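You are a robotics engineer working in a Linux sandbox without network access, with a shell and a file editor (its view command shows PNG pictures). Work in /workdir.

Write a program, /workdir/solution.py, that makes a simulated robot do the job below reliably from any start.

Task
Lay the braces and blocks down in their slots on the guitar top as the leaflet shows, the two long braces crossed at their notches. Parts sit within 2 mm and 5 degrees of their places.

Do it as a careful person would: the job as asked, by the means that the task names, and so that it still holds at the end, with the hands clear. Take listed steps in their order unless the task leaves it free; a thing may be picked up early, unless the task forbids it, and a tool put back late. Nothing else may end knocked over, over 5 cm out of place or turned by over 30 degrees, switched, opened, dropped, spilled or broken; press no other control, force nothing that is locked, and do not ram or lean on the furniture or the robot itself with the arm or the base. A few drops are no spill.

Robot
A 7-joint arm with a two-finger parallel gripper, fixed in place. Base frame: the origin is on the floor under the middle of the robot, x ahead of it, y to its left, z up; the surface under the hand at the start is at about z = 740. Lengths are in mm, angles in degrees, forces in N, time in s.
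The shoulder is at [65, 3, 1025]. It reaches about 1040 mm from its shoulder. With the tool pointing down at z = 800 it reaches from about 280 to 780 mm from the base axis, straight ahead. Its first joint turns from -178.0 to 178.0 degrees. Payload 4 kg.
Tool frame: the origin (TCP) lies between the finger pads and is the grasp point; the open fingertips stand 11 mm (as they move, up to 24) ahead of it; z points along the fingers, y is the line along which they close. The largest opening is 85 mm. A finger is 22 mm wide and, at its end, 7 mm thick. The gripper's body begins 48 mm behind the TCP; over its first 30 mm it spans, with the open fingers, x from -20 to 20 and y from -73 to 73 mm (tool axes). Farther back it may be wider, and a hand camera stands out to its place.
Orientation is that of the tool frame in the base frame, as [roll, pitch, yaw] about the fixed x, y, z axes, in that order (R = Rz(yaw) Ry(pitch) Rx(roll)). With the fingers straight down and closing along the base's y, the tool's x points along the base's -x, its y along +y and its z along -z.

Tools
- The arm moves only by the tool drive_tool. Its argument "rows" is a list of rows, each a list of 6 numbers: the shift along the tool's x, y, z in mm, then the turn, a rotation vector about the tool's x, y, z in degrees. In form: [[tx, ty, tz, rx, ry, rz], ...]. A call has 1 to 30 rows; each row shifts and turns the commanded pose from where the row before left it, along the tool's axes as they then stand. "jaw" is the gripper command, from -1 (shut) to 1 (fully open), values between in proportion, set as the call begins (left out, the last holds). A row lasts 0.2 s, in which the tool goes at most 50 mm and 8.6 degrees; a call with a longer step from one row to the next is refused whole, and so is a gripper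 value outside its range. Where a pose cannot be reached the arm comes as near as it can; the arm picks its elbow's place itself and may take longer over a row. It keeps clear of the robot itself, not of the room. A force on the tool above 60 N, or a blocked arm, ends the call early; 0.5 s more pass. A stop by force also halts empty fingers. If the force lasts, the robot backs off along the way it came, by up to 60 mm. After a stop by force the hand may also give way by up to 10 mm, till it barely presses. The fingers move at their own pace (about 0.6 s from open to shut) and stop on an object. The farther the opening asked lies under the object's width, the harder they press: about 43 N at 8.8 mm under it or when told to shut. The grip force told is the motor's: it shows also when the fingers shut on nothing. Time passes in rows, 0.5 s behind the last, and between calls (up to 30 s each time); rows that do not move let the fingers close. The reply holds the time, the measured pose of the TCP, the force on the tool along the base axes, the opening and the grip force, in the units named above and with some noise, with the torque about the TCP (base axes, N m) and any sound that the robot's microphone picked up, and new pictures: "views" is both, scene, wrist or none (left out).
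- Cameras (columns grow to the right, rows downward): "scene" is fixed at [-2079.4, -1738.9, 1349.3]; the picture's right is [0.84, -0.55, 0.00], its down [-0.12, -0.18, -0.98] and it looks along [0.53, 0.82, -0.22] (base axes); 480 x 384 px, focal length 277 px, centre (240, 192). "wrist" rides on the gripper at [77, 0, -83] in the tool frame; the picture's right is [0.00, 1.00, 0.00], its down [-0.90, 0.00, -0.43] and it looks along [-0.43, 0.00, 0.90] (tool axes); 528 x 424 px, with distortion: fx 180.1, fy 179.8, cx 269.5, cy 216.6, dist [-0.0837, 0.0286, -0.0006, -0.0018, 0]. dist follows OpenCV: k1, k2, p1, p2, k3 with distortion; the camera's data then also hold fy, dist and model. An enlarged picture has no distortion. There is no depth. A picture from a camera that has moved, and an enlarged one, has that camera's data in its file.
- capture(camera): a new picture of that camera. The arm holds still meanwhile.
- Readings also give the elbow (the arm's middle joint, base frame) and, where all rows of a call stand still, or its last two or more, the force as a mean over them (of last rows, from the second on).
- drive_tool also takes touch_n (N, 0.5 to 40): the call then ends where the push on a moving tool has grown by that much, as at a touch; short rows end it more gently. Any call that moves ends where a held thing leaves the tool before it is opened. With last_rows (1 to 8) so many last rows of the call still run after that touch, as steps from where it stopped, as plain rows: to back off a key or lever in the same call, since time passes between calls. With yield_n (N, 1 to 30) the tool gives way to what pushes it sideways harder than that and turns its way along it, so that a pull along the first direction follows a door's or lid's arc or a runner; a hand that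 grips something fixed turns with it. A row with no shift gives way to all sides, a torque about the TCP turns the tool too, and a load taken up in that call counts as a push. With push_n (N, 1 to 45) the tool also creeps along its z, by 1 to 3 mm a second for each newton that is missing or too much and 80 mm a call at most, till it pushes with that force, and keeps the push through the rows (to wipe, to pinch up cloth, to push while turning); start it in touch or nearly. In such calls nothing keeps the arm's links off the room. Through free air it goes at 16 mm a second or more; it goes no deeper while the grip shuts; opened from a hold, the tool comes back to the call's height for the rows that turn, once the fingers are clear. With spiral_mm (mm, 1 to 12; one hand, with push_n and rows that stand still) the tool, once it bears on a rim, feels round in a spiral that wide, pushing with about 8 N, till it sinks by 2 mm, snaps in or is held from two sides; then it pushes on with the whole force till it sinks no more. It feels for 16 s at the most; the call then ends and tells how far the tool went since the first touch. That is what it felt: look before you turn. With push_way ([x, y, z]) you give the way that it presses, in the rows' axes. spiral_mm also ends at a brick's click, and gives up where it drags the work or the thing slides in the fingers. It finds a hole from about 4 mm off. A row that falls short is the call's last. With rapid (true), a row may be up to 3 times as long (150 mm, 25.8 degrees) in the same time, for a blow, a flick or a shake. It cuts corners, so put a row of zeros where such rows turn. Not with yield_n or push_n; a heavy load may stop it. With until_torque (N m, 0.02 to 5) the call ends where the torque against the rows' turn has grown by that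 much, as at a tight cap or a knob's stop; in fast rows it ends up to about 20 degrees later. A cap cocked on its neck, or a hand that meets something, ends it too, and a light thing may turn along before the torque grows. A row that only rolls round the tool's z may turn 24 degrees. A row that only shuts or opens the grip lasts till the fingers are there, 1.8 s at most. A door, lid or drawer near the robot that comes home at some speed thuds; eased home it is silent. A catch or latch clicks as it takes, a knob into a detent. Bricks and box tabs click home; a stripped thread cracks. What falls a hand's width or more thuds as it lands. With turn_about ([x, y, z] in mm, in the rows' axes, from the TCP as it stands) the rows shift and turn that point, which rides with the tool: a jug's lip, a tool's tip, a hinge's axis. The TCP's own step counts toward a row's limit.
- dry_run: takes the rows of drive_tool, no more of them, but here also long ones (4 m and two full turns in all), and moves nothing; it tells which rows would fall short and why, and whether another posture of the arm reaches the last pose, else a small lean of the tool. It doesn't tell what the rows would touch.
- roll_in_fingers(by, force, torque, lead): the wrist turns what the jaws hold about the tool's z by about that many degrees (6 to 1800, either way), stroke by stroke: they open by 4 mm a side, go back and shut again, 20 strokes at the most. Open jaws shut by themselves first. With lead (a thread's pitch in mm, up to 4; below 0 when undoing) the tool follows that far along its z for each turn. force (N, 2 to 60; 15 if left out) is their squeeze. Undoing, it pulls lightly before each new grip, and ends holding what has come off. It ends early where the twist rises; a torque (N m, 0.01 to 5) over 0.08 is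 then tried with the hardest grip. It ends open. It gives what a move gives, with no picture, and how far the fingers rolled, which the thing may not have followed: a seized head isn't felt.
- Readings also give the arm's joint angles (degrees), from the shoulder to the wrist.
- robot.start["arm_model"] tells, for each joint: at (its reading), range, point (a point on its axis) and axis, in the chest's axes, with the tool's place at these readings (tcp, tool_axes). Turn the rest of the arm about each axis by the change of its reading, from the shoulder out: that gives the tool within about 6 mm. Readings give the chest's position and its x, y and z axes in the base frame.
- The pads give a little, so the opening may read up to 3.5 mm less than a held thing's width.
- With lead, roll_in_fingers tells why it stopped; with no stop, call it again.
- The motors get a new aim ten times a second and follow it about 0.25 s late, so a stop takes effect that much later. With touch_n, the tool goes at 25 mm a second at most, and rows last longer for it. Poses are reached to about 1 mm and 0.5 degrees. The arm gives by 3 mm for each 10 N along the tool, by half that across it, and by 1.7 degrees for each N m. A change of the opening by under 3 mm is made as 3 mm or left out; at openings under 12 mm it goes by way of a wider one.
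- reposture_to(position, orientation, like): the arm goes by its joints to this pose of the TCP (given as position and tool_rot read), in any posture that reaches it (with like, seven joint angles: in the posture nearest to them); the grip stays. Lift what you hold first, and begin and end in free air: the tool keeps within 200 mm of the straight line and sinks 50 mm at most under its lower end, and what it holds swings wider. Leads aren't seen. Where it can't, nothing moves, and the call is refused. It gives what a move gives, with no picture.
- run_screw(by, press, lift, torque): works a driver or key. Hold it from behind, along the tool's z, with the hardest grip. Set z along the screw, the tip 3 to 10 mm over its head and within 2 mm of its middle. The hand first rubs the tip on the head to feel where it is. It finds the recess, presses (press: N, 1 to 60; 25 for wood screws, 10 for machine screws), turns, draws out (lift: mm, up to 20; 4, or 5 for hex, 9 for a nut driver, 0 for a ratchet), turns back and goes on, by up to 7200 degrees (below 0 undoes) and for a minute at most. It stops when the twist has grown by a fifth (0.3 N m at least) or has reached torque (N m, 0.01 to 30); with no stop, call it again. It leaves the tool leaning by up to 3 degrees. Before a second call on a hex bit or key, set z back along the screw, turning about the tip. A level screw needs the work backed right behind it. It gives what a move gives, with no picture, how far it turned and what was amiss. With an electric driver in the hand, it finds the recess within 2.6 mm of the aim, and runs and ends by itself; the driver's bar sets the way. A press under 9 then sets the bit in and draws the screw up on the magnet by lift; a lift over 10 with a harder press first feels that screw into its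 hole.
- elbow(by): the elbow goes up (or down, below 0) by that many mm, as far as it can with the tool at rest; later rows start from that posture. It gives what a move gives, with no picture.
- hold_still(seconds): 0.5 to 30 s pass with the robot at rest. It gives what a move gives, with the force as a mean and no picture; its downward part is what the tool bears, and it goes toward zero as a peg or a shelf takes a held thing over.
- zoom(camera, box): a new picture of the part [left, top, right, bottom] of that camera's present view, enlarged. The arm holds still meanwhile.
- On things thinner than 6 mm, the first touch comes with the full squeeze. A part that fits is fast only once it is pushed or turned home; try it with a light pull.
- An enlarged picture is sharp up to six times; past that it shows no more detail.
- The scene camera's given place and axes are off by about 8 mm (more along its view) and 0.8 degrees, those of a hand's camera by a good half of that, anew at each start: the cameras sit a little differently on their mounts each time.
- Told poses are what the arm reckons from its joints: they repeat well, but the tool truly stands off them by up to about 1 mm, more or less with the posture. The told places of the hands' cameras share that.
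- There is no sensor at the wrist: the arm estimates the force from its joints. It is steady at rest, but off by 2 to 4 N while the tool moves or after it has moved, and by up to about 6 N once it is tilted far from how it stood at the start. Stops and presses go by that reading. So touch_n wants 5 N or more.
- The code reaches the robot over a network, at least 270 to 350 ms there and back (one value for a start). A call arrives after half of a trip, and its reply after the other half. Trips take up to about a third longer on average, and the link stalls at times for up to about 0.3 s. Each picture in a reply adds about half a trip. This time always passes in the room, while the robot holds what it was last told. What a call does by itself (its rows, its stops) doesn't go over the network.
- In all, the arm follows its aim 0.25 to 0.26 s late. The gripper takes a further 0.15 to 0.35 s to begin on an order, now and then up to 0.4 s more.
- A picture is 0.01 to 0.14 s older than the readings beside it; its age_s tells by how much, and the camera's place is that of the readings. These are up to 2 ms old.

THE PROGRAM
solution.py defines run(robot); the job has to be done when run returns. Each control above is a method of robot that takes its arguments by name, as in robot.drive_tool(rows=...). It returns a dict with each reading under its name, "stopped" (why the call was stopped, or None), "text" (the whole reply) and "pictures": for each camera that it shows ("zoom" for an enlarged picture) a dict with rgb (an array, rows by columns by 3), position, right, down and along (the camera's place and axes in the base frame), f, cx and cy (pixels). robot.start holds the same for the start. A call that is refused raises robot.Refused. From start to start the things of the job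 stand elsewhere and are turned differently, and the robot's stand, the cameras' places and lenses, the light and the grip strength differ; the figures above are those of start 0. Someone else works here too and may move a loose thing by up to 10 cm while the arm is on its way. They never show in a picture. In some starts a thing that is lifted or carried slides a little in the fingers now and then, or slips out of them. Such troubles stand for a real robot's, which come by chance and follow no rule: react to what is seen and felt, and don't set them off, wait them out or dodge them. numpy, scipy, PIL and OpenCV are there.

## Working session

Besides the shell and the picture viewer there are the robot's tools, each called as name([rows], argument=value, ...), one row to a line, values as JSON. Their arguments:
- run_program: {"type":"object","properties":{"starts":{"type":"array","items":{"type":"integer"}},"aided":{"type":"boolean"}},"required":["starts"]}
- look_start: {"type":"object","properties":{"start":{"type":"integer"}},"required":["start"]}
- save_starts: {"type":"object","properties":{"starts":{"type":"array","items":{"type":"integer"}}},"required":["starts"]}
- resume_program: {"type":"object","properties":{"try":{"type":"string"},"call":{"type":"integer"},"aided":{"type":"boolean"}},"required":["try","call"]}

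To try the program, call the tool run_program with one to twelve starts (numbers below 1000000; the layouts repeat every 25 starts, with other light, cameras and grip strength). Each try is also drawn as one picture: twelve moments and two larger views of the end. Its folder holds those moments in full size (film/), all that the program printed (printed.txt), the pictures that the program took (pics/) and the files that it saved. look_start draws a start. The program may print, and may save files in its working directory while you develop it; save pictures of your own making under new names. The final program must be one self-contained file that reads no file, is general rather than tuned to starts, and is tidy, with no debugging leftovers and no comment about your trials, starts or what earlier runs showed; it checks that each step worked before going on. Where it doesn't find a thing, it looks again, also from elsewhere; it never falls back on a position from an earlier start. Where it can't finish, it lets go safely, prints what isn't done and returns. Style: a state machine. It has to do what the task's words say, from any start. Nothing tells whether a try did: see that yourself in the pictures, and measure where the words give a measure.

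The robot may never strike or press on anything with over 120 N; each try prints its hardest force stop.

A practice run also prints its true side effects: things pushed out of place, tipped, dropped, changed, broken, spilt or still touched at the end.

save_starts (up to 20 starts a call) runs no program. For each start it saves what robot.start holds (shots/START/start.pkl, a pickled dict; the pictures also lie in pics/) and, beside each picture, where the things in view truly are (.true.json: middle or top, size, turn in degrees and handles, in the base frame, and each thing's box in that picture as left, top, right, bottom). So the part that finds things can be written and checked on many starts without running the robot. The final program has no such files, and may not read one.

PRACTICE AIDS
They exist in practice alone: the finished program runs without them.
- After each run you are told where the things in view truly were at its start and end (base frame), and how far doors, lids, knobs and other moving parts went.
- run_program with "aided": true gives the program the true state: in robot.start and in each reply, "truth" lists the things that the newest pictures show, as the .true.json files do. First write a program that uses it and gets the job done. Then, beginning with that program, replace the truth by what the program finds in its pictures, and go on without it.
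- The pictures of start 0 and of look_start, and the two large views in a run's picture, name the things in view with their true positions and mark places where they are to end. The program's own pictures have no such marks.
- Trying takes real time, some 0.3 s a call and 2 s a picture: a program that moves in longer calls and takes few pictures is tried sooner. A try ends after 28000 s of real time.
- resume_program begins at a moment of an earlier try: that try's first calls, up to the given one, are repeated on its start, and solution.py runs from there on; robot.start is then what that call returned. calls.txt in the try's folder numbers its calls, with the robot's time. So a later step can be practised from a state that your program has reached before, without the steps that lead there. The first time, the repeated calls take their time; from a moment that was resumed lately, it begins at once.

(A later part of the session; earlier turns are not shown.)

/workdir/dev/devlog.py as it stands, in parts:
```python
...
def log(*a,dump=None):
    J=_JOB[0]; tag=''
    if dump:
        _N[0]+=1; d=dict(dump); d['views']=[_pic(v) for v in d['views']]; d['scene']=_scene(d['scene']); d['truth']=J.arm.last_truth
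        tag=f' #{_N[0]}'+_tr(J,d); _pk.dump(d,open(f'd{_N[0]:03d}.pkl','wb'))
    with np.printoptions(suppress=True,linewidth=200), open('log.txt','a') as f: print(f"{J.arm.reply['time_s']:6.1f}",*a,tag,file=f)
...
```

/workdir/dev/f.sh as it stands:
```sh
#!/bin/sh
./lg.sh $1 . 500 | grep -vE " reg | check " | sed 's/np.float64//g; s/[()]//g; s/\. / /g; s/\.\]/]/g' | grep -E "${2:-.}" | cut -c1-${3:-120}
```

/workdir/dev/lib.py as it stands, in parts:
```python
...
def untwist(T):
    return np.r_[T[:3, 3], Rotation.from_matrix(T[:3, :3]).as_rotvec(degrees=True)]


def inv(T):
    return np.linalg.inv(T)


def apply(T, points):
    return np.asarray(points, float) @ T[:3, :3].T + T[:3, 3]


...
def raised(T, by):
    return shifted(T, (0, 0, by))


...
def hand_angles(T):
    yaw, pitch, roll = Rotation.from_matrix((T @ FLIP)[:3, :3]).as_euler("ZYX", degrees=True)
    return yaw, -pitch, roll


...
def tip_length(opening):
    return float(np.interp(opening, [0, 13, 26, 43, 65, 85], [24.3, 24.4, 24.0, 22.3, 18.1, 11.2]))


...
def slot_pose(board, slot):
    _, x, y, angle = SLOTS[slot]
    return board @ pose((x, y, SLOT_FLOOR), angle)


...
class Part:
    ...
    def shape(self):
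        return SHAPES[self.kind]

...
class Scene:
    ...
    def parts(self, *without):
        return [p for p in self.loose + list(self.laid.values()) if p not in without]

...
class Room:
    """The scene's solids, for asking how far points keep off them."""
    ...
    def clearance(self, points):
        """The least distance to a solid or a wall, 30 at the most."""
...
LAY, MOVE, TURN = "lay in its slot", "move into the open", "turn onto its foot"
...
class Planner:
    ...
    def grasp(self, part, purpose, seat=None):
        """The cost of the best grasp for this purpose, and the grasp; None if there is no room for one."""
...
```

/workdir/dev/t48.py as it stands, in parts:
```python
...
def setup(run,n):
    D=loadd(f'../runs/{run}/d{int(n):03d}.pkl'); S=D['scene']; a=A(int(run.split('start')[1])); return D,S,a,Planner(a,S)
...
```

run_program(starts=[0,1,2,4,11,12,13,17], aided=true)

```text
start 0: the program ran to its end; ended at 1041 s after 538 calls; force stops 0; side effects: none; picture: runs/047_start0/film.png
truly, at the start (base frame, mm): long lower brace middle [588.0, -111.0, 748.0], turned -47.0 degrees; long upper brace middle [209.0, -448.0, 748.0], turned -47.0 degrees; thick brace middle [651.0, -109.0, 749.0], turned -36.0 degrees; tone bar middle [347.0, -633.0, 747.0], turned -59.0 degrees; short brace middle [679.0, -3.0, 745.0], turned -22.0 degrees; short brace middle [684.0, -62.0, 745.0], turned -41.0 degrees; short brace middle [731.0, -114.0, 745.0], turned -30.0 degrees; flat strip middle [799.0, -31.0, 744.0], turned -34.0 degrees; neck block middle [375.0, -753.0, 760.0], turned 104.0 degrees; bridge plate middle [566.0, 33.0, 752.0], turned -46.0 degrees; plate rest middle [566.0, 33.0, 745.0], turned -46.0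 degrees
truly, at the end (base frame, mm): long lower brace middle [415.0, -310.0, 763.0], turned -93.0 degrees; long upper brace middle [401.0, -296.0, 763.0], turned -177.0 degrees; thick brace middle [511.0, -200.0, 764.0], turned -45.0 degrees; tone bar middle [309.0, -396.0, 762.0], turned -69.0 degrees; tone bar middle [349.0, -388.0, 762.0], turned -69.0 degrees; short brace middle [62.0, -474.0, 745.0], turned -64.0 degrees; short brace middle [679.0, -3.0, 745.0], turned -22.0 degrees; short brace middle [196.0, -618.0, 745.0], turned -58.0 degrees; short brace middle [684.0, -62.0, 745.0], turned -41.0 degrees; short brace middle [318.0, -696.0, 745.0], turned -68.0 degrees; short brace middle [731.0, -114.0, 745.0], turned -30.0 degrees; flat strip middle [799.0, -31.0, 744.0], turned -34.0 degrees; neck block middle [375.0, -753.0, 760.0], turned 104.0 degrees; tail block middle [115.0, -590.0, 760.0], turned -140.0 degrees; bridge plate middle [566.0, 33.0, 752.0], turned -46.0 degrees; square cleat middle [86.0, -423.0, 743.0], turned -10.0 degrees
All braces and blocks lie in their slots.

start 1: the program ran to its end; ended at 1109 s after 468 calls; force stops 1, the hardest at 60 N; side effects: none; picture: runs/047_start1/film.png
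truly, at the start (base frame, mm): long lower brace middle [417.0, 249.0, 748.0], turned 5.0 degrees; long upper brace middle [426.0, -274.0, 748.0], turned 2.0 degrees; tone bar middle [471.0, -330.0, 747.0], turned -174.0 degrees; tone bar middle [400.0, -245.0, 747.0], turned -1.0 degrees; short brace middle [305.0, -361.0, 745.0], turned -22.0 degrees; short brace middle [581.0, -335.0, 745.0], turned 7.0 degrees; short brace middle [576.0, 297.0, 745.0], turned -17.0 degrees; short brace middle [652.0, -298.0, 745.0], turned 26.0 degrees; neck block middle [719.0, -399.0, 760.0], turned 155.0 degrees; tail block middle [393.0, -523.0, 760.0], turned -79.0 degrees; square cleat middle [521.0, -432.0, 743.0], turned 43.0 degrees; bracing leaflet middle [762.0, -45.0, 873.0], turned -84.0 degrees
truly, at the end (base frame, mm): long lower brace middle [417.0, 249.0, 748.0], turned 5.0 degrees; long upper brace middle [599.0, -499.0, 748.0], turned 0.0 degrees; thick brace middle [453.0, 120.0, 764.0], turned 180.0 degrees; tone bar middle [570.0, -261.0, 747.0], turned 9.0 degrees; tone bar middle [416.0, -272.0, 744.0], turned 7.0 degrees; short brace middle [305.0, -361.0, 745.0], turned -22.0 degrees; short brace middle [484.0, 297.0, 745.0], turned -28.0 degrees; short brace middle [581.0, -335.0, 745.0], turned 7.0 degrees; short brace middle [576.0, 297.0, 745.0], turned -17.0 degrees; short brace middle [586.0, -379.0, 745.0], turned 0.0 degrees; short brace middle [527.0, 359.0, 745.0], turned -3.0 degrees; flat strip middle [345.0, 401.0, 744.0], turned 0.0 degrees; neck block middle [719.0, -399.0, 760.0], turned 155.0 degrees; tail block middle [393.0, -523.0, 760.0], turned -79.0 degrees; bridge plate middle [318.0, 322.0, 752.0], turned -5.0 degrees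; square cleat middle [521.0, -432.0, 743.0], turned 43.0 degrees
Not finished: the tone bar would not go into slot 11. Not laid: flat strip, square cleat, bridge plate, short brace, short brace, short brace, short brace, short brace, short brace, tone bar, tone bar, long lower brace, long upper brace, tail block, neck block

start 2: the program ran to its end; ended at 934 s after 465 calls; force stops 0; side effects: none; picture: runs/047_start2/film.png
truly, at the start (base frame, mm): long lower brace middle [446.0, 199.0, 748.0], turned 3.0 degrees; long upper brace middle [461.0, -326.0, 748.0], turned -2.0 degrees; thick brace middle [514.0, 239.0, 749.0], turned -1.0 degrees; tone bar middle [358.0, -372.0, 747.0], turned -11.0 degrees; tone bar middle [569.0, -372.0, 747.0], turned 5.0 degrees; short brace middle [428.0, -434.0, 745.0], turned 10.0 degrees; short brace middle [481.0, 325.0, 745.0], turned 30.0 degrees; short brace middle [468.0, -374.0, 745.0], turned 37.0 degrees; short brace middle [391.0, 273.0, 745.0], turned -2.0 degrees; short brace middle [643.0, -409.0, 745.0], turned -22.0 degrees; short brace middle [655.0, 270.0, 745.0], turned -8.0 degrees; flat strip middle [773.0, 156.0, 744.0], turned 58.0 degrees; neck block middle [713.0, -503.0, 760.0], turned 72.0 degrees; tail block middle [480.0, -541.0, 760.0], turned -69.0 degrees; bridge plate middle [303.0, 282.0, 752.0], turned -5.0 degrees; square cleat middle [325.0, -438.0, 743.0], turned 131.0 degrees
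truly, at the end (base frame, mm): long lower brace middle [463.0, -76.0, 763.0], turned -48.0 degrees; long upper brace middle [442.0, -76.0, 763.0], turned -132.0 degrees; thick brace middle [454.0, 70.0, 764.0], turned 0.0 degrees; tone bar middle [470.0, -177.0, 762.0], turned -24.0 degrees; tone bar middle [449.0, -211.0, 762.0], turned -24.0 degrees; short brace middle [428.0, -434.0, 745.0], turned 10.0 degrees; short brace middle [481.0, 325.0, 745.0], turned 30.0 degrees; short brace middle [468.0, -374.0, 745.0], turned 37.0 degrees; short brace middle [391.0, 273.0, 745.0], turned -2.0 degrees; short brace middle [643.0, -409.0, 745.0], turned -22.0 degrees; short brace middle [655.0, 270.0, 745.0], turned -8.0 degrees; flat strip middle [773.0, 156.0, 744.0], turned 58.0 degrees; neck block middle [713.0, -503.0, 760.0], turned 72.0 degrees; tail block middle [480.0, -541.0, 760.0], turned -69.0 degrees; bridge plate middle [303.0, 282.0, 752.0], turned -5.0 degrees; square cleat middle [325.0, -438.0, 743.0], turned 131.0 degrees
All braces and blocks lie in their slots.

start 4: the program ran to its end; ended at 1045 s after 515 calls; force stops 0; side effects: none; picture: runs/047_start4/film.png
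truly, at the start (base frame, mm): long lower brace middle [531.0, 380.0, 748.0], turned 177.0 degrees; long upper brace middle [525.0, -133.0, 748.0], turned -9.0 degrees; thick brace middle [637.0, 434.0, 749.0], turned -1.0 degrees; tone bar middle [515.0, -346.0, 747.0], turned -118.0 degrees; tone bar middle [810.0, -102.0, 747.0], turned 91.0 degrees; short brace middle [534.0, -248.0, 745.0], turned 7.0 degrees; short brace middle [555.0, -187.0, 745.0], turned -4.0 degrees; short brace middle [666.0, -204.0, 745.0], turned -12.0 degrees; neck block middle [710.0, -362.0, 760.0], turned -75.0 degrees; tail block middle [696.0, -245.0, 760.0], turned 166.0 degrees; square cleat middle [420.0, -217.0, 743.0], turned -51.0 degrees
truly, at the end (base frame, mm): long lower brace middle [564.0, 123.0, 763.0], turned -48.0 degrees; long upper brace middle [543.0, 123.0, 763.0], turned -132.0 degrees; thick brace middle [553.0, 270.0, 764.0], turned 0.0 degrees; tone bar middle [549.0, -11.0, 762.0], turned -24.0 degrees; tone bar middle [571.0, 23.0, 762.0], turned 156.0 degrees; short brace middle [534.0, -248.0, 745.0], turned 7.0 degrees; short brace middle [503.0, 507.0, 745.0], turned 6.0 degrees; short brace middle [555.0, -187.0, 745.0], turned -4.0 degrees; short brace middle [592.0, 526.0, 745.0], turned 25.0 degrees; short brace middle [666.0, -204.0, 745.0], turned -12.0 degrees; short brace middle [618.0, 466.0, 745.0], turned 5.0 degrees; flat strip middle [637.0, 578.0, 744.0], turned 179.0 degrees; neck block middle [710.0, -362.0, 760.0], turned -75.0 degrees; tail block middle [696.0, -245.0, 760.0], turned 166.0 degrees; bridge plate middle [422.0, 496.0, 752.0], turned 8.0 degrees; square cleat middle [420.0, -217.0, 743.0], turned -51.0 degrees
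All braces and blocks lie in their slots.

start 11: the program ran to its end; ended at 605 s after 306 calls; force stops 0; side effects: none; picture: runs/047_start11/film.png
truly, at the start (base frame, mm): long lower brace middle [120.0, 618.0, 748.0], turned 43.0 degrees; long upper brace middle [509.0, 230.0, 748.0], turned 47.0 degrees; tone bar middle [291.0, 151.0, 747.0], turned -42.0 degrees; tone bar middle [494.0, 16.0, 747.0], turned -160.0 degrees; short brace middle [501.0, 161.0, 745.0], turned 19.0 degrees; short brace middle [625.0, 205.0, 745.0], turned 54.0 degrees; short brace middle [549.0, 199.0, 745.0], turned 80.0 degrees; neck block middle [762.0, 236.0, 760.0], turned -43.0 degrees; tail block middle [558.0, 107.0, 760.0], turned 35.0 degrees; square cleat middle [451.0, 104.0, 743.0], turned -165.0 degrees
truly, at the end (base frame, mm): long lower brace middle [645.0, 83.0, 748.0], turned 45.0 degrees; long upper brace middle [509.0, 230.0, 748.0], turned 47.0 degrees; thick brace middle [200.0, 512.0, 764.0], turned 45.0 degrees; tone bar middle [298.0, 161.0, 744.0], turned -38.0 degrees; tone bar middle [388.0, 350.0, 762.0], turned -159.0 degrees; short brace middle [501.0, 161.0, 745.0], turned 19.0 degrees; short brace middle [18.0, 626.0, 745.0], turned 69.0 degrees; short brace middle [625.0, 205.0, 745.0], turned 54.0 degrees; short brace middle [22.0, 675.0, 745.0], turned 44.0 degrees; short brace middle [549.0, 199.0, 745.0], turned 80.0 degrees; short brace middle [105.0, 752.0, 745.0], turned 23.0 degrees; flat strip middle [-21.0, 762.0, 744.0], turned -81.0 degrees; neck block middle [762.0, 236.0, 760.0], turned -43.0 degrees; tail block middle [558.0, 107.0, 760.0], turned 35.0 degrees; bridge plate middle [-42.0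, 568.0, 752.0], turned 26.0 degrees; square cleat middle [451.0, 104.0, 743.0], turned -165.0 degrees
Not finished: the tone bar cannot be reached. Not laid: flat strip, square cleat, bridge plate, short brace, short brace, short brace, short brace, short brace, short brace, tone bar, long lower brace, long upper brace, tail block, neck block

start 12: the program ran to its end; ended at 3316 s after 1711 calls; force stops 0; side effects: none; picture: runs/047_start12/film.png
truly, at the start (base frame, mm): long lower brace middle [140.0, 636.0, 748.0], turned 47.0 degrees; long upper brace middle [512.0, 195.0, 748.0], turned 48.0 degrees; thick brace middle [107.0, 672.0, 749.0], turned 47.0 degrees; tone bar middle [744.0, 210.0, 747.0], turned 172.0 degrees; tone bar middle [652.0, 384.0, 747.0], turned 111.0 degrees; short brace middle [444.0, 51.0, 745.0], turned 43.0 degrees; short brace middle [22.0, 675.0, 745.0], turned 63.0 degrees; short brace middle [76.0, 710.0, 745.0], turned 41.0 degrees; short brace middle [591.0, 213.0, 745.0], turned 62.0 degrees; short brace middle [152.0, 798.0, 745.0], turned 53.0 degrees; flat strip middle [60.0, 804.0, 744.0], turned -171.0 degrees; neck block middle [621.0, 100.0, 760.0], turned -119.0 degrees; tail block middle [626.0, 188.0, 760.0], turned -123.0 degrees; bridge plate middle [-51.0, 551.0, 752.0], turned 52.0 degrees; square cleat middle [487.0, -8.0, 743.0], turned -89.0 degrees; plate rest middle [-51.0, 551.0, 745.0], turned 52.0 degrees
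truly, at the end (base frame, mm): long lower brace middle [310.0, 417.0, 762.0], turned -3.0 degrees; long upper brace middle [488.0, 180.0, 748.0], turned 45.0 degrees; thick brace middle [201.0, 511.0, 764.0], turned 45.0 degrees; tone bar middle [396.0, 310.0, 762.0], turned 21.0 degrees; tone bar middle [388.0, 350.0, 762.0], turned -159.0 degrees; short brace middle [444.0, 51.0, 745.0], turned 43.0 degrees; short brace middle [22.0, 675.0, 745.0], turned 63.0 degrees; short brace middle [440.0, 205.0, 745.0], turned 49.0 degrees; short brace middle [76.0, 710.0, 745.0], turned 41.0 degrees; short brace middle [591.0, 213.0, 745.0], turned 62.0 degrees; short brace middle [152.0, 798.0, 745.0], turned 53.0 degrees; flat strip middle [60.0, 804.0, 744.0], turned -171.0 degrees; neck block middle [621.0, 100.0, 760.0], turned -119.0 degrees; tail block middle [626.0, 188.0, 760.0], turned -123.0 degrees; bridge plate middle [-51.0, 551.0, 752.0], turned 52.0 degrees; square cleat middle [487.0, -8.0, 743.0], turned -89.0 degrees
Not finished: the long upper brace would not go into slot 14. Not laid: flat strip, square cleat, bridge plate, short brace, short brace, short brace, short brace, short brace, short brace, long upper brace, tail block, neck block

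start 13: the program ran to its end; ended at 686 s after 298 calls; force stops 0; side effects: none; picture: runs/047_start13/film.png
truly, at the start (base frame, mm): long lower brace middle [203.0, 544.0, 748.0], turned 44.0 degrees; long upper brace middle [625.0, 236.0, 748.0], turned 49.0 degrees; thick brace middle [239.0, 653.0, 749.0], turned 37.0 degrees; tone bar middle [538.0, 66.0, 747.0], turned 49.0 degrees; tone bar middle [816.0, 353.0, 747.0], turned -93.0 degrees; short brace middle [654.0, 89.0, 745.0], turned 55.0 degrees; short brace middle [607.0, 149.0, 745.0], turned 49.0 degrees; short brace middle [174.0, 657.0, 745.0], turned 47.0 degrees; short brace middle [708.0, 249.0, 745.0], turned 15.0 degrees; short brace middle [356.0, 754.0, 745.0], turned 66.0 degrees; neck block middle [735.0, 14.0, 760.0], turned 36.0 degrees; tail block middle [762.0, 104.0, 760.0], turned 88.0 degrees; square cleat middle [490.0, 105.0, 743.0], turned -139.0 degrees; bracing leaflet middle [640.0, 628.0, 873.0], turned -53.0 degrees
truly, at the end (base frame, mm): long lower brace middle [229.0, 570.0, 744.0], turned 45.0 degrees; long upper brace middle [625.0, 236.0, 748.0], turned 49.0 degrees; thick brace middle [307.0, 476.0, 764.0], turned 45.0 degrees; tone bar middle [493.0, 314.0, 762.0], turned 21.0 degrees; tone bar middle [503.0, 275.0, 762.0], turned -159.0 degrees; short brace middle [654.0, 89.0, 745.0], turned 55.0 degrees; short brace middle [125.0, 576.0, 745.0], turned 21.0 degrees; short brace middle [607.0, 149.0, 745.0], turned 49.0 degrees; short brace middle [174.0, 657.0, 745.0], turned 47.0 degrees; short brace middle [708.0, 249.0, 745.0], turned 15.0 degrees; short brace middle [356.0, 754.0, 745.0], turned 66.0 degrees;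 flat strip middle [101.0, 680.0, 744.0], turned 73.0 degrees; neck block middle [735.0, 14.0, 760.0], turned 36.0 degrees; tail block middle [762.0, 104.0, 760.0], turned 88.0 degrees; bridge plate middle [50.0, 528.0, 752.0], turned 33.0 degrees; square cleat middle [490.0, 105.0, 743.0], turned -139.0 degrees
Not finished: the arm was blocked again and again. Not laid: flat strip, square cleat, bridge plate, short brace, short brace, short brace, short brace, short brace, short brace, long lower brace, long upper brace, tail block, neck block

start 17: the program ran to its end; ended at 1311 s after 647 calls; force stops 0; side effects: br tone1 on the floor; picture: runs/047_start17/film.png
truly, at the start (base frame, mm): long lower brace middle [435.0, 311.0, 748.0], turned 1.0 degrees; long upper brace middle [434.0, -237.0, 748.0], turned 0.0 degrees; thick brace middle [496.0, 355.0, 749.0], turned 0.0 degrees; tone bar middle [465.0, -285.0, 747.0], turned 178.0 degrees; tone bar middle [748.0, -314.0, 747.0], turned 32.0 degrees; short brace middle [383.0, -332.0, 745.0], turned -10.0 degrees; short brace middle [427.0, 412.0, 745.0], turned -15.0 degrees; short brace middle [594.0, -281.0, 745.0], turned -22.0 degrees; short brace middle [509.0, 398.0, 745.0], turned 25.0 degrees; short brace middle [677.0, -216.0, 745.0], turned -6.0 degrees; short brace middle [605.0, 402.0, 745.0], turned 35.0 degrees; flat strip middle [528.0, 489.0, 744.0], turned 148.0 degrees; neck block middle [550.0, -380.0, 760.0], turned -164.0 degrees; tail block middle [458.0, -388.0, 760.0], turned -103.0 degrees; bridge plate middle [325.0, 385.0, 752.0], turned -11.0 degrees; square cleat middle [332.0, -312.0, 743.0], turned -68.0 degrees
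truly, at the end (base frame, mm): long lower brace middle [435.0, 311.0, 748.0], turned 1.0 degrees; long upper brace middle [434.0, -237.0, 748.0], turned 0.0 degrees; thick brace middle [453.0, 170.0, 764.0], turned 0.0 degrees; tone bar middle [470.0, -77.0, 762.0], turned -24.0 degrees; short brace middle [383.0, -332.0, 745.0], turned -10.0 degrees; short brace middle [427.0, 412.0, 745.0], turned -15.0 degrees; short brace middle [594.0, -281.0, 745.0], turned -22.0 degrees; short brace middle [509.0, 398.0, 745.0], turned 25.0 degrees; short brace middle [677.0, -216.0, 745.0], turned -6.0 degrees; short brace middle [605.0, 402.0, 745.0], turned 35.0 degrees; flat strip middle [528.0, 489.0, 744.0], turned 148.0 degrees; neck block middle [550.0, -380.0, 760.0], turned -164.0 degrees; tail block middle [458.0, -388.0, 760.0], turned -103.0 degrees; bridge plate middle [325.0, 385.0, 752.0], turned -11.0 degrees; square cleat middle [332.0, -312.0, 743.0], turned -68.0 degrees; bracing leaflet middle [792.0, 92.0, 873.0], turned -96.0 degrees
Not finished: the tone bar would not go into slot 12. Not laid: flat strip, square cleat, bridge plate, short brace, short brace, short brace, short brace, short brace, short brace, tone bar, long lower brace, long upper brace, tail block, neck block
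```

```bash
cd /workdir/dev; cat lg.sh; for s in 0 1 2 4 11 12 13 17; do echo "== $s: arcs $(grep -c ' arc ' ../runs/047_start$s/log.txt) hooks: $(grep HOOK ../runs/047_start$s/log.txt | awk '{printf "%s:%s:%s ",$1,$3,$4}') troubles $(grep -c TROUBLE ../runs/047_start$s/log.txt)"; done; grep -vE "   at |   reg | check |state (choose|select)" ../runs/047_start1/log.txt | sed 's/np.float64//g; s/[()]//g; s/array//g' | awk '$1>130 && $1<480' | cut -c1-130
```

```text
#!/bin/sh
# usage: lg.sh run [pattern]
grep -vE "   at |state (choose|approach|grip|carry|rest_on_rim|lower|release|press_home|check)" /workdir/runs/$1/log.txt | grep -E "${2:-.}" | sed 's/array(//g; s/  */ /g; s/stopped in row \([0-9]*\): the force on the tool changed.*/touch\1/' | cut -c1-${3:-130}
== 0: arcs 1 hooks: 97.6:9:hover 567.8:10:travel 841.5:13:travel  troubles 4
== 1: arcs 2 hooks: 152.9:10:low  troubles 3
== 2: arcs 1 hooks: 99.5:9:low 523.5:12:hover 726.9:13:hover  troubles 3
== 4: arcs 1 hooks: 100.3:9:hover 474.5:10:travel 659.5:11:hover  troubles 3
== 11: arcs 0 hooks: 160.3:10:hover 339.6:11:travel  troubles 2
== 12: arcs 4 hooks: 97.8:9:travel 315.8:10:travel 564.5:11:hover  troubles 3
== 13: arcs 0 hooks: 137.0:10:travel 266.3:11:travel 374.8:12:travel  troubles 16
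== 17: arcs 21 hooks: 147.3:10:low  troubles 2
 132.4    look [-0.27  0.33  0.1 ] 1.0  #6
 139.7    down [ 0.53  0.01  0.01 -0.1   0.1  -0.18] None 
 139.7 state grip 
 141.6    grip 8.0 32.0 [-0.8, 0.2, 1.0] 
 141.6    inhand [ 0.27  0.16 -0.12] 0.98 8.0  #7 truth [ 0.3  1.2 -1.1] 0 tilt 0
 141.6 state carry 
 152.9 HOOK 10 low 
 152.9 TROUBLE hook 
 152.9 state recover 
 152.9    opening 0.0 [ 472. -126.  841.] 
 157.7 state survey 
 184.9 found 14 []  #8
 184.9 state search 
 208.1    seen  #9
 208.1    traces [False, [ 472., -121.,  763.], False, [ 598., -223.,  751.], False, [598., 193., 750.], False, [ 471., -126.,  75
 226.0    round [ 472. -121.  763.]  #10
 226.0    strays 498 ['tone ', 4022, 0.98, 'tone ', 4022, 0.98, 'tone ', 2448, 0.88, 'tone ', 1229, 0.53] 
 226.0 state clear_template 
 226.0    clear tone bar [  17. -113.   18.   18.   83.  135.] [27. 15.  0.  0.] 
 226.0 state approach 
 232.3    look [ 0.  0. -0.] 1.0  #11
 239.6    down [ 0.12 -0.14  0.47 -0.3   0.1   0.06] None 
 239.6 state grip 
 241.5    grip 13.2 31.5 [0.5, 0.6, 1.3] 
 241.5 state set_down 
 249.9    touch [ 0.52 -1.38  0.95  0.1  -0.2  -0.07] [-1.8, 0.6, -0.5] 
 254.6 state examine 
 259.6 examined ['tone bar', [ 0.,  1., -0.], [-1., -0., -0.]]  #12
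 259.6 state review 
 281.4    seen  #13
 281.4 SLOT 10 tone bar cost 45.2 [29, 8, -20, 7] move [-35. -20.  14.] 
 281.4 state approach 
 296.6    look [-0.33  0.59  0.03] 1.0  #14
 303.7    down [-0.04  0.82  0.14  0.13  0.21  0.02] None 
 303.7 state grip 
 305.5    grip 0.0 22.2 [-1.4, -0.8, 4.3] 
 310.1 state examine 
 316.9 examined ['tone bar', [-0., -0.,  1.], [ 3.,  1., -0.]]  #15
 316.9 SLOT 10 tone bar cost 34.0 [24, 8, -20, 7] move [-20. -20.  14.] 
 316.9 state approach 
 331.6    look [-0.52  0.52 -0.09] 1.0  #16
 338.8    down [-0.19 -0.2  -0.64 -0.3  -0.   -0.01] None 
 338.8 state grip 
 340.6    grip 0.0 23.2 [0.8, -0.6, 5.2] 
 344.8 state examine 
 351.0 examined ['tone bar', [-0., -0.,  1.], [ 2., -0.,  0.]]  #17
 351.0 SLOT 10 tone bar cost 42.0 [24, 8, -20, 7] move [-20. -20.  14.] 
 351.0 state approach 
 365.7    look [-0.5  -0.08 -0.09] 1.0  #18
 372.8    down [-0.19 -0.07 -0.07 -0.24  0.43  0.07] None 
 372.8 state grip 
 374.8    grip 0.0 21.5 [0.1, -2.6, 5.5] 
 379.0 state examine 
 386.0 examined ['tone bar', [-0., -0.,  1.], [2., 0., 0.]]  #19
 386.0 SLOT 10 tone bar cost 44.1 [29, 8, -20, 7] move [-35. -20.  14.] 
 386.0 state approach 
 402.4    look [-0.32  0.65 -0.05] 1.0  #20
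 409.8    down [ 0.56  0.31 -0.47  0.13  0.21  0.03] None 
 409.8 state grip 
 411.8    grip 0.0 26.1 [-0.9, -1.5, 7.4] 
 416.0 state examine 
 422.5 examined ['tone bar', [-0., -0.,  1.], [ 2., -1.,  0.]]  #21
 422.5 SLOT 10 tone bar cost 52.8 [29, 8, -20, 7] move [-35. -20.  14.] 
 422.5 state approach 
 439.8    look [-0.07  0.17 -0.09] 1.0  #22
 447.1    down [ 0.38  0.04  0.02 -0.05 -0.23 -0.08] None 
 447.1 state grip 
 449.3    grip 0.0 22.7 [-0.8, 1.0, 0.6] 
 453.2 state examine 
 459.7 examined ['tone bar', [-0., -0.,  1.], [1., 0., 0.]]  #23
 459.7 SLOT 10 tone bar cost 45.0 [29, 8, -20, 7] move [-35. -20.  14.] 
 459.7 state approach 
 476.0    look [-0.42  0.26 -0.07] 1.0  #24
```

```bash
cd /workdir/dev; cat t48.py; cat dl.py; grep -vE "   at |   reg | check |state (choose|select|approach|grip|examine)| look | down " ../runs/047_start1/log.txt | sed 's/np.float64//g; s/[()]//g; s/array//g' | awk '$1>476' | cut -c1-110 | head -90
```

```text
from dl import *
import sys
class A(Arm):
    def __init__(s,st):
        R=pickle.load(open(f'../shots/{st%25}/start.pkl','rb'))
        s.shoulder=np.array(R['chest position'],float); s.shoulder[:2]+=R['arm_model']['point'][0][:2]; s.tool=hand((400,0,1000),0); s.opening=85; s.command=s.tool
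def setup(run,n):
    D=loadd(f'../runs/{run}/d{int(n):03d}.pkl'); S=D['scene']; a=A(int(run.split('start')[1])); return D,S,a,Planner(a,S)
if __name__=='__main__':
    D,S,a,P=setup(*sys.argv[1:3])
    print('shoulder in board',apply(inv(S.board),a.shoulder).round())
    for p in S.loose:
        print(p.kind,untwist(inv(S.board)@p.pose).round())
        if p.kind=='tone bar':
            def bs(part,options):
                room=Room(S,part)
                for w,st in options: print('  ',[round(room.around_hand(T,0),1) for T in st[:2]],[np.round(a.joints(T)) for T in st[:2]],[P.workable(T) for T in st[:2]])
            P.best_stroke=bs; P.tipping(p)
from lib import *
import json,glob,pickle
def load(f,err,opening=85):
    d=json.load(open(f[:-4]+'.json')); d['rgb']=cv2.imread(f)[:,:,::-1]; return View(d,opening,err)
def draw(v,kind,T,im=None,col=(255,0,255),k=1):
    im=cv2.resize(v.rgb.astype(np.uint8)[:,:,::-1],None,fx=k,fy=k,interpolation=cv2.INTER_CUBIC) if im is None else im
    for f in SHAPES[kind].faces: cv2.polylines(im,[np.rint(((v.project(apply(T,f))+.5)*k-.5)*16).astype(np.int32)],True,col,1,cv2.LINE_AA,4)
    return im
def sheet(ims,n,path='../pics/a.png',size=None):
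    if size: ims=[cv2.resize(i,size,interpolation=cv2.INTER_AREA) for i in ims]
    ims=list(ims)+[ims[0]*0]*(-len(ims)%n); cv2.imwrite(path,np.vstack([np.hstack(ims[i:i+n]) for i in range(0,len(ims),n)]))
def truth(s):
    th={}
    for c in ('scene','wrist'):
        for t in json.load(open(f'../shots/{s%25}/pics/000_{c}.true.json'))['things']: th[(t['name'],tuple(t['centre']))]=t
    return list(th.values())
def loadd(f):
    D=pickle.load(open(f,'rb')); D['views']=[View(d,d['opening'],d['err']) for d in D['views']]; s=D['scene']; S=Scene(s['board']); S.bounds,S.leaflet,S.rest=s['bounds'],s['leaflet'],s['rest']; S.hue=s.get('hue')
    for k,T,sure in s['loose']: S.loose.append(Part(k,T)); S.loose[-1].doubt=sure
    S.laid={i:Part(*v) for i,v in s['laid'].items()}; D['scene']=S; return D
def bgr(v): return v.rgb.astype(np.uint8)[:,:,::-1].copy()
def edge(im,m,col=(255,0,255)): cv2.drawContours(im,cv2.findContours(m.astype(np.uint8),cv2.RETR_LIST,1)[0],-1,col,1); return im
def crop(v,im,P,r,size=300):
    c=v.project(np.array(P,float)); return cv2.resize(cv2.getRectSubPix(im,(2*r,2*r),tuple(map(float,c))),(size,size),interpolation=cv2.INTER_CUBIC)
log=lambda *a,**k:None
import lib; lib.log=lambda *a,**k: print(*a)
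 486.1    grip 0.0 22.0 [-0.2, -1.8, 4.4] 
 497.4 examined ['tone bar', [-0., -0.,  1.], [ 4., -0.,  0.]]  #25
 497.4 SLOT 10 tone bar cost 42.6 [24, 8, -20, 7] move [-20. -20.  14.] 
 520.6    grip 0.0 22.1 [-1.3, -1.5, 5.9] 
 531.6 examined ['tone bar', [-0., -0.,  1.], [ 1., -0.,  0.]]  #27
 531.6 SLOT 10 tone bar cost 42.5 [24, 8, -20, 7] move [-20. -20.  14.] 
 556.3    grip 0.0 26.1 [-0.3, 0.6, -0.4] 
 565.9 examined ['tone bar', [-0., -0.,  1.], [ 2., -2.,  0.]]  #29
 565.9 state make_room 
 591.2    grip 8.8 31.9 [-2.1, 0.2, 0.1] 
 591.2 state set_down 
 594.1 TROUBLE stopped in row 7: the held thing left the tool; the commanded pose is now the measured one 
 594.1 state recover 
 594.1    opening 0.0 [ 506. -189.  813.] 
 599.7 state survey 
 626.3 found 15 ['long l 1.00']  #31
 638.9 examined ['long lower brace', [-0., -0.,  1.], [-1.,  0., -0.]]  #32
 638.9 state make_room 
 665.9    grip 8.8 31.5 [-0.7, 0.8, 0.3] 
 665.9 state set_down 
 674.5    touch [ 0.2  -0.12 -0.1   0.    0.2  -0.17] [-2.2, 0.4, 0.4] 
 679.3 SLOT 10 tone bar cost 26.2 [29, 8, -10, 7] move [-20. -10.  14.] 
 699.2    grip 0.0 21.9 [-2.2, -0.3, 4.4] 
 708.9 examined ['tone bar', [-0., -0.,  1.], [1., 1., 0.]]  #35
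 708.9 SLOT 10 tone bar cost 27.9 [29, 8, -10, 7] move [-20. -10.  14.] 
 731.8    grip 0.0 21.8 [-2.1, -1.2, 4.8] 
 742.0 examined ['tone bar', [-0., -0.,  1.], [ 2., -0., -0.]]  #37
 742.0 SLOT 10 tone bar cost 28.0 [29, 8, -10, -7] move [-160.  -10.  -14.] 
 768.1    grip 0.0 22.0 [-2.4, -2.9, 4.2] 
 781.3 examined ['tone bar', [-0., -0.,  1.], [-1.,  0.,  0.]]  #39
 781.3 SLOT 10 tone bar cost 28.3 [29, 8, 10, 7] move [20. 10. 14.] 
 802.8    grip 0.0 22.0 [-2.6, -1.9, 4.9] 
 812.6 examined ['tone bar', [-0., -0.,  1.], [ 0.,  0., -0.]]  #41
 812.6 SLOT 10 tone bar cost 28.4 [29, 8, -10, -7] move [-160.  -10.  -14.] 
 837.9    grip 0.0 25.6 [-2.3, 1.0, 0.7] 
 851.0 examined ['tone bar', [ 0., -1., -0.], [-0., -6., -3.]]  #43
 851.0 state stand_up 
 865.4    grip 6.8 31.6 [-2.3, -0.1, 0.9] 
 865.4 state set_down 
 873.6    touch [ 1.3   0.65  0.12 -0.01  0.1   0.03] [-3.5, -0.2, 0.3] 
 878.3 state stand_up 
 891.6    grip 12.8 31.6 [-2.0, -1.3, -0.3] 
 891.6 state set_down 
 900.7    touch [-0.69 -0.4  -0.1  -0.1  -0.1  -0.07] [0.0, -1.2, 1.5] 
 915.0 examined ['tone bar', [-0.,  1., -0.], [-1.,  0., -0.]]  #46
 915.0 state stand_up 
 915.0 state make_room 
 915.0 state push 
 935.8    touch [-0.81 -0.6   0.17  0.3   0.1  -0.08] [-1.5, 0.5, 1.5] 
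 939.6    pushed [-1.49 -0.98 -3.    0.    0.   -0.28] [-2.8, 3.7, 13.1] 
 939.6    arc [-2.8, 3.7, 13.1] None 
 948.8 examined ['tone bar', [-0., -1., -0.], [-1., -5., -0.]]  #48
 948.8 state stand_up 
 948.8 state push 
 963.9    touch [-0.48 -0.09  0.   -0.    0.    0.1 ] [-0.6, -2.3, 1.4] 
 969.1    pushed [ 5.9   0.51 -0.4   0.2   0.7   0.3 ] [-0.6, -7.9, 0.4] 
 972.3    arc [-0.8, 1.4, -0.8] None 
 987.9    round [ 569. -230.  758.]  #50
 987.9    strays 2633 ['tone ', 7691, 0.86, 'tone ', 5361, 0.72, 'tone ', 4986, 0.7, 'tone ', 4204, 0.63] 
 987.9 SLOT 10 tone bar cost 10.6 [29, 8, 10, 0] move [160.  10.   1.] 
1004.3    grip 0.0 22.1 [-2.7, -0.4, 2.8] 
1014.0 examined ['tone bar', [-0., -0.,  1.], [0., 0., 0.]]  #52
1014.0 SLOT 10 tone bar cost 12.7 [29, 8, 20, 0] move [-20.  20.   0.] 
1031.5    grip 0.0 25.8 [-2.3, -1.3, 4.4] 
1041.0 examined ['tone bar', [-0.,  0.,  1.], [  0., -14.,  -0.]]  #54
1041.0 SLOT 10 tone bar cost 5.9 [20, 8, 0, 0] lay  [ 0.  0. -0.] 
1054.3    grip 8.0 31.2 [-1.4, 0.5, 1.9] 
1054.3    inhand [ 0.26  0.11 -0.16] 1.0 8.0  #56 truth [ 0.2  0.8 -0.8] 0 tilt 0
1054.3 state carry 
1056.8 TROUBLE stopped in row 6: the held thing left the tool; the commanded pose is now the measured one 
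1056.8 state recover 
1056.8    opening 0.0 [ 543. -241.  822.] 
1063.3 state survey 
1090.8 found 15 ['tone b 1.00']  #57
1100.8 examined ['tone bar', [-0.,  0.,  1.], [ 0.,  1., -0.]]  #58
1100.8 SLOT 10 tone bar cost 5.9 [20, 8, 0, 0] lay  [ 0.  0. -0.] 
```

```bash
cd /workdir/dev; cat > t51.py <<'EOF'
from t48 import *
run,n,kind=sys.argv[1:4]
D,S,a,P=setup(run,n)
np.set_printoptions(suppress=True,precision=1,linewidth=160)
for p in S.loose:
    if p.kind==kind:
        print('part',untwist(inv(S.board)@p.pose).round(1))
        for q in S.parts(p):
            d=np.linalg.norm(apply(q.pose,q.shape.points)[:,None]-apply(p.pose,p.shape.points),axis=2).min()
            if d<40: print('   near',q.kind,round(d,1),untwist(inv(S.board)@q.pose).round())
        print('   fixtures',Room(S,*S.loose).clearance(apply(raised(p.pose,.5),p.shape.points)))
        for purpose in (LAY,MOVE):
            c,g=P.grasp(p,purpose,slot_pose(S.board,int(sys.argv[4])))
            if g:
                L=inv(p.pose)@g.tool; print('  ',purpose,round(c,1),g[1:-1],np.round(hand_angles(L)),'tips',[apply(L,(x,y,tip_length(g.width))).round(1) for y in (-g.width/2,g.width/2) for x in (-11,11)])
EOF
python3 t51.py 047_start1 13 'tone bar' 10;  python3 t51.py 047_start1 52 'tone bar' 10
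```

```text
part [ -53.  -226.9    0.     0.    -0.    -0.8]
   near long lower brace 19.2 [ -27. -256.   -0.   -0.   -0.    2.]
   fixtures 0.555933608984418
   move into the open 45.2 (np.float64(29.17076258947767), np.float64(8.000000031760496), -20, 7.0) [-35. -20.  14.] tips [array([-28.9,  13.9,  18.7]), array([-12. ,   2. ,  11.2]), array([-33.9,   7.9,  16.9]), array([-17. ,  -4. ,   9.3])]
part [   3.4 -360.2    4.    69.3   69.3   69.3]
   near long lower brace 37.7 [ -27. -256.   -0.   -0.   -0.    2.]
   fixtures 30.0
   move into the open 0.2 (np.float64(25.00000077397327), np.float64(13.000000773973268), 0, 0.0) [180.  -0.  90.] tips [array([11., -3., 13.]), array([-11.,  -3.,  13.]), array([11., -3., -0.]), array([-11.,  -3.,  -0.])]
part [ -35.9 -260.9    4.   -89.9   -5.6    5.6]
   near tone bar 30.5 [ 116. -229.   -0.   -0.    0.    3.]
   fixtures 23.362393172826046
   move into the open 0.2 (np.float64(25.000000549095454), np.float64(13.000000549095454), 0, 0.0) [-0. -0. 90.] tips [array([-11.,   3.,  13.]), array([11.,  3., 13.]), array([-11.,   3.,  -0.]), array([11.,  3., -0.])]
part [ 115.7 -228.6   -0.    -0.     0.     3.4]
   near tone bar 30.5 [ -36. -261.    4.  -90.   -6.    6.]
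   fixtures 0.3380515148446648
   move into the open 12.7 (np.float64(28.52076810640503), np.float64(8.000000726139278), 20, 0.0) [-20.  20.   0.] tips [array([53.2,  4.7,  2.9]), array([72.6, -2.3, 10.4]), array([50.5, -2.8,  2.9]), array([69.9, -9.9, 10.4])]
```

```bash
cd /workdir/dev; cat > g.sh <<'EOF'
#!/bin/sh
# g.sh run from to [width]
grep -vE "   at |   reg | check |state (choose|select|approach|grip|examine|set_down|carry|recover|survey|rest_on_rim|lower|release|press_home|check|search|review|clear_template)| look | down | seen | opening | traces | touch " ../runs/$1/log.txt | sed 's/np.float64//g; s/[()]//g; s/array//g; s/  */ /g; s/-0\.,/0,/g; s/\.,/,/g; s/\.\]/]/g; s/; the commanded.*//' | awk -v a=$2 -v b=$3 '$1>=a && $1<=b' | cut -c1-${4:-110}
EOF
chmod +x g.sh; ./g.sh 047_start11 330 700; echo; ./g.sh 047_start13 370 700 150 | head -50
```

```text
 332.5 grip 8.1 20.5 [-0.6, -1.1, 0.9] 
 332.5 inhand [ 0.01 -0.26 -0. ] 1.0 8.1 #21 truth [ 0.7 -0.3 -1. ] -1 tilt 0
 339.6 HOOK 11 travel 
 339.6 TROUBLE hook 
 371.3 found 14 ['tone b -0.00'] #22
 381.3 examined ['tone bar', [ 0, 1, -0], [ 1, 1, -0]] #23
 381.3 state stand_up 
 395.2 grip 8.8 21.3 [0.4, -0.7, 1.6] 
 410.3 state stand_up 
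 410.3 state make_room 
 410.3 state push 
 444.1 found 14 ['tone b -0.00'] #26
 453.6 examined ['tone bar', [ 0, 1, -0], [ 1, 2, -0]] #27
 453.6 state stand_up 
 453.6 state make_room 
 453.6 state push 
 489.1 found 14 ['tone b 0.00'] #29
 498.9 examined ['tone bar', [ 0, 1, -0], [ 1, 2, -0]] #30
 498.9 state stand_up 
 498.9 state make_room 
 498.9 state push 
 534.0 found 14 ['tone b -0.00'] #32
 543.3 examined ['tone bar', [ 0, 1, -0], [ 1, 1, -0]] #33
 543.3 state stand_up 
 543.3 state make_room 
 543.3 state push 
 580.8 found 14 ['tone b -0.00'] #35
 590.5 examined ['tone bar', [ 0, 1, -0], [ 2, 2, -0]] #36
 590.5 state stand_up 
 590.5 state make_room 

 374.8 HOOK 12 travel 
 374.8 TROUBLE hook 
 406.7 found 12 [] #27
 448.4 round [245. 474. 768] #29
 448.4 strays 4579 ['long ', 19270, 0.99, 'long ', 19085, 0.99, 'long ', 18009, 1.0, 'long ', 13278, 0.93] 
 448.4 clear long lower brace [-15. 158. 31. 21. 117. 104] [29. 17. 0. 0] 
 463.8 grip 17.3 24.1 [-0.3, 1.6, 0.9] 
 472.5 TROUBLE nothing was felt 
 489.8 TROUBLE nothing was felt 
 505.7 TROUBLE nothing was felt 
 521.6 TROUBLE nothing was felt 
 537.5 TROUBLE nothing was felt 
 553.5 TROUBLE nothing was felt 
 569.8 TROUBLE nothing was felt 
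 585.9 TROUBLE nothing was felt 
 602.0 TROUBLE nothing was felt 
 617.8 TROUBLE nothing was felt 
 633.7 TROUBLE nothing was felt 
 649.8 TROUBLE nothing was felt 
 665.8 TROUBLE nothing was felt 
```

```bash
cd /workdir/dev; ./g.sh 047_start17 140 620; echo; ./g.sh 047_start12 760 1150
```

```text
 147.3 HOOK 10 low 
 147.3 TROUBLE hook 
 176.3 found 14 [] #8
 218.4 round [462. -82. 762] #10
 218.4 strays 2550 ['tone ', 6887, 0.99, 'tone ', 6887, 0.99, 'tone ', 6892, 1.0, 'tone ', 3786, 0.72] 
 218.4 clear tone bar [ 17. -108. 23. -22. -112. 116] [25. 13. 0. 0] 
 230.6 grip 12.9 35.0 [-0.9, -0.6, 2.4] 
 234.3 TROUBLE stopped in row 13: the held thing left the tool
 267.9 found 15 ['tone b -0.92'] #12
 279.2 examined ['tone bar', [ 0, 0, -1], [-1, 0, -1]] #13
 301.3 SLOT 10 tone bar cost 2.8 [20, 8, 12, 0] lay [ 0. 12. -0] 
 315.1 grip 8.2 34.8 [-1.3, -1.2, -0.2] 
 315.1 inhand [0.22 0.05 0.05] 1.0 8.2 #16 truth [ 0.9 0.6 -1.1] -0 tilt 0
 319.8 inhand [-0.06 -0.04 -0.01] 1.0 8.2 #17 truth [ 0.8 -0.8 -0.6] -0 tilt 0
 339.4 state stand_up 
 339.4 state push 
 354.7 pushed [ 0.1 0.53 -0.3 0.3 0.1 0.04] [0.6, -1.0, 2.2] 
 357.4 arc [0.7, -0.4, 0.0] None 
 366.5 examined ['tone bar', [0, 0, -1], [-2, 0, 0]] #20
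 366.5 state stand_up 
 366.5 state push 
 384.3 pushed [ 0.11 0.83 -1. 0. -0. -0.06] [0.7, 0.0, 0.9] 
 386.9 arc [0.1, -1.5, -1.0] None 
 395.9 examined ['tone bar', [0, 0, -1], [ 1, 0, -0]] #22
 395.9 state stand_up 
 395.9 state push 
 413.6 pushed [ 0.02 -0.08 0.3 0.2 0.1 0.42] [0.2, -1.0, 0.5] 
 416.2 arc [-0.5, -0.2, 0.8] None 
 425.2 examined ['tone bar', [0, 0, -1], [-2, 0, 0]] #24
 425.2 state stand_up 
 425.2 state push 
 443.0 pushed [ 0.24 -0.23 -0.1 -0.1 0. -0.01] [0.3, 0.0, -0.5] 
 445.6 arc [0.0, -1.0, 0.7] None 
 454.6 examined ['tone bar', [ 0, 0, -1], [-1, 0, -0]] #26
 454.6 state stand_up 
 467.7 grip 8.2 34.5 [0.2, 0.2, 1.0] 
 492.5 examined ['tone bar', [ 0, 0, -1], [ 0, 0, -0]] #28
 492.5 state stand_up 
 492.5 state push 
 510.6 pushed [ 0.27 0.16 -0. -0.1 0.4 -0.06] [0.7, -1.0, 0.7] 
 513.2 arc [0.9, -0.6, 1.1] None 
 522.2 examined ['tone bar', [0, 0, -1], [-3, 0, 0]] #30
 522.2 state stand_up 
 522.2 state push 
 540.7 pushed [-0.49 0.55 -0. -0.3 0. -0.18] [1.6, -1.1, 0.5] 
 543.3 arc [0.1, -0.5, 0.1] None 
 552.4 examined ['tone bar', [ 0, 0, -1], [-1, 0, -0]] #32
 552.4 state stand_up 
 552.4 state push 
 570.9 pushed [-0.13 -0.03 0.8 -0. -0. 0.18] [0.5, 0.4, 2.1] 
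 573.5 arc [0.9, -0.9, 2.5] None 
 582.5 examined ['tone bar', [ 0, 0, -1], [-4, 1, -0]] #34
 582.5 state stand_up 
 582.5 state push 
 600.8 pushed [-0.04 -0.08 0.2 -0.1 0.1 -0.16] [0.9, -0.5, 0.9] 
 603.4 arc [0.6, -1.5, 3.2] None 
 612.4 examined ['tone bar', [ 0, 0, -1], [-5, 1, 0]] #36
 612.4 state stand_up 
 612.4 state push 

 760.3 arc [0.1, 0.3, -1.4] None 
 774.9 round [227. 651. 757] #44
 774.9 strays 2157 ['tone ', 4840, 0.78, 'tone ', 4842, 0.78, 'tone ', 3827, 0.66, 'tone ', 2715, 0.56] 
 774.9 SLOT 11 tone bar cost 9.8 [29, 8, 10, 0] move [-160. 10. 1] 
 789.7 grip 0.0 25.9 [0.6, 0.4, 3.0] 
 799.2 examined ['tone bar', [ 0, 0, 1], [-2, 1, 0]] #46
 799.2 SLOT 11 tone bar cost 13.5 [29, 8, 20, 0] move [-160. 20. -0] 
 815.0 grip 0.0 23.4 [-1.3, -0.1, 4.9] 
 824.5 examined ['tone bar', [0, 0, 1], [-6, 7, -0]] #48
 824.5 SLOT 11 tone bar cost 11.0 [15, 8, 0, 0] lay [180. -0. -0] 
 837.6 grip 8.0 31.9 [0.9, -0.6, -0.8] 
 837.6 inhand [-0.06 -0.04 -0.03] 0.93 8.0 #50 truth [-0.2 0.2 -1.6] -0 tilt 0
 842.2 inhand [-0. -0.05 -0. ] 1.0 8.0 #51 truth [ 0.4 0.1 -1.2] -0 tilt 1
 861.3 state read_notch 
 865.5 notch [0.21 0.94 0.24 0.24] #53
 865.5 SLOT 12 long lower brace cost 0.4 [21, 9, 0, 0] lay [-180. 0. -0] 
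 877.5 grip 8.7 31.7 [0.2, -0.5, 0.1] 
 877.5 inhand [0.47 0.19 0.24] 1.0 8.7 #55 truth [ 0.1 -0.3 -1.5] 0 tilt 0
 882.6 inhand [ 0.05 -0.09 -0.09] 1.0 8.7 #56 truth [-0. 0.1 -1.9] 0 tilt 0
 902.1 state read_notch 
 906.9 notch [0.29 0.31 0.06 0.86] #58
 906.9 SLOT 13 long upper brace cost 1.7 [21, 9, 0, 0] lay [180. 0. 0] 
 919.4 grip 9.1 31.1 [0.8, -0.6, 0.9] 
 919.4 inhand [-0.02 -0.09 -0.02] 0.95 9.1 #60 truth [ 0.6 -0.1 -1.6] -0 tilt 0
 925.6 inhand [-0.05 0.1 0.11] 0.97 8.7 #61 truth [-0.3 1. -1.2] -0 tilt 0
 925.6 state cross 
 933.7 cross [-0.19 -0.16 -1.33 0. 0. -0.08] 
 956.6 state lift_off 
 977.5 examined ['long lower brace', [0, 0, 1], [0, 0, -0]] #62
1003.0 state read_notch 
1008.3 notch [0.22 0.06 0.6 0.11] #64
1008.3 SLOT 13 long upper brace cost 1.7 [21, 9, 0, 0] lay [-180. 0. -0] 
1020.3 grip 8.7 32.0 [0.3, -0.5, 0.3] 
1020.3 inhand [0.14 0.09 0.15] 1.0 8.7 #66 truth [ 0.8 -0.1 -1.6] 0 tilt 0
1026.5 inhand [-0. 0.01 -0.01] 1.0 8.7 #67 truth [ 0.4 1.2 -1.1] 0 tilt 0
1026.5 state cross 
1035.1 cross [-0.32 -0.53 -0.33 -0.2 -0. 0.25] 
1056.8 state lift_off 
1077.3 examined ['long lower brace', [0, 0, 1], [0, -1, -0]] #68
1103.1 state read_notch 
1107.9 notch [0.18 0.16 0.8 0.01] #70
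1107.9 SLOT 13 long upper brace cost 1.7 [21, 9, 0, 0] lay [-180. 0. -0] 
1119.6 grip 8.7 32.3 [0.6, -0.3, 0.3] 
1119.6 inhand [0.3 0.09 0.1 ] 1.0 8.7 #72 truth [ 0. -0.5 -1.8] -0 tilt 0
1125.8 inhand [-0.02 -0.03 0.03] 0.97 8.7 #73 truth [ 0.6 1.1 -1.3] -0 tilt 0
1125.8 state cross 
1134.5 cross [-0.3 -0.49 0.25 0. -0. 0.24] 
```

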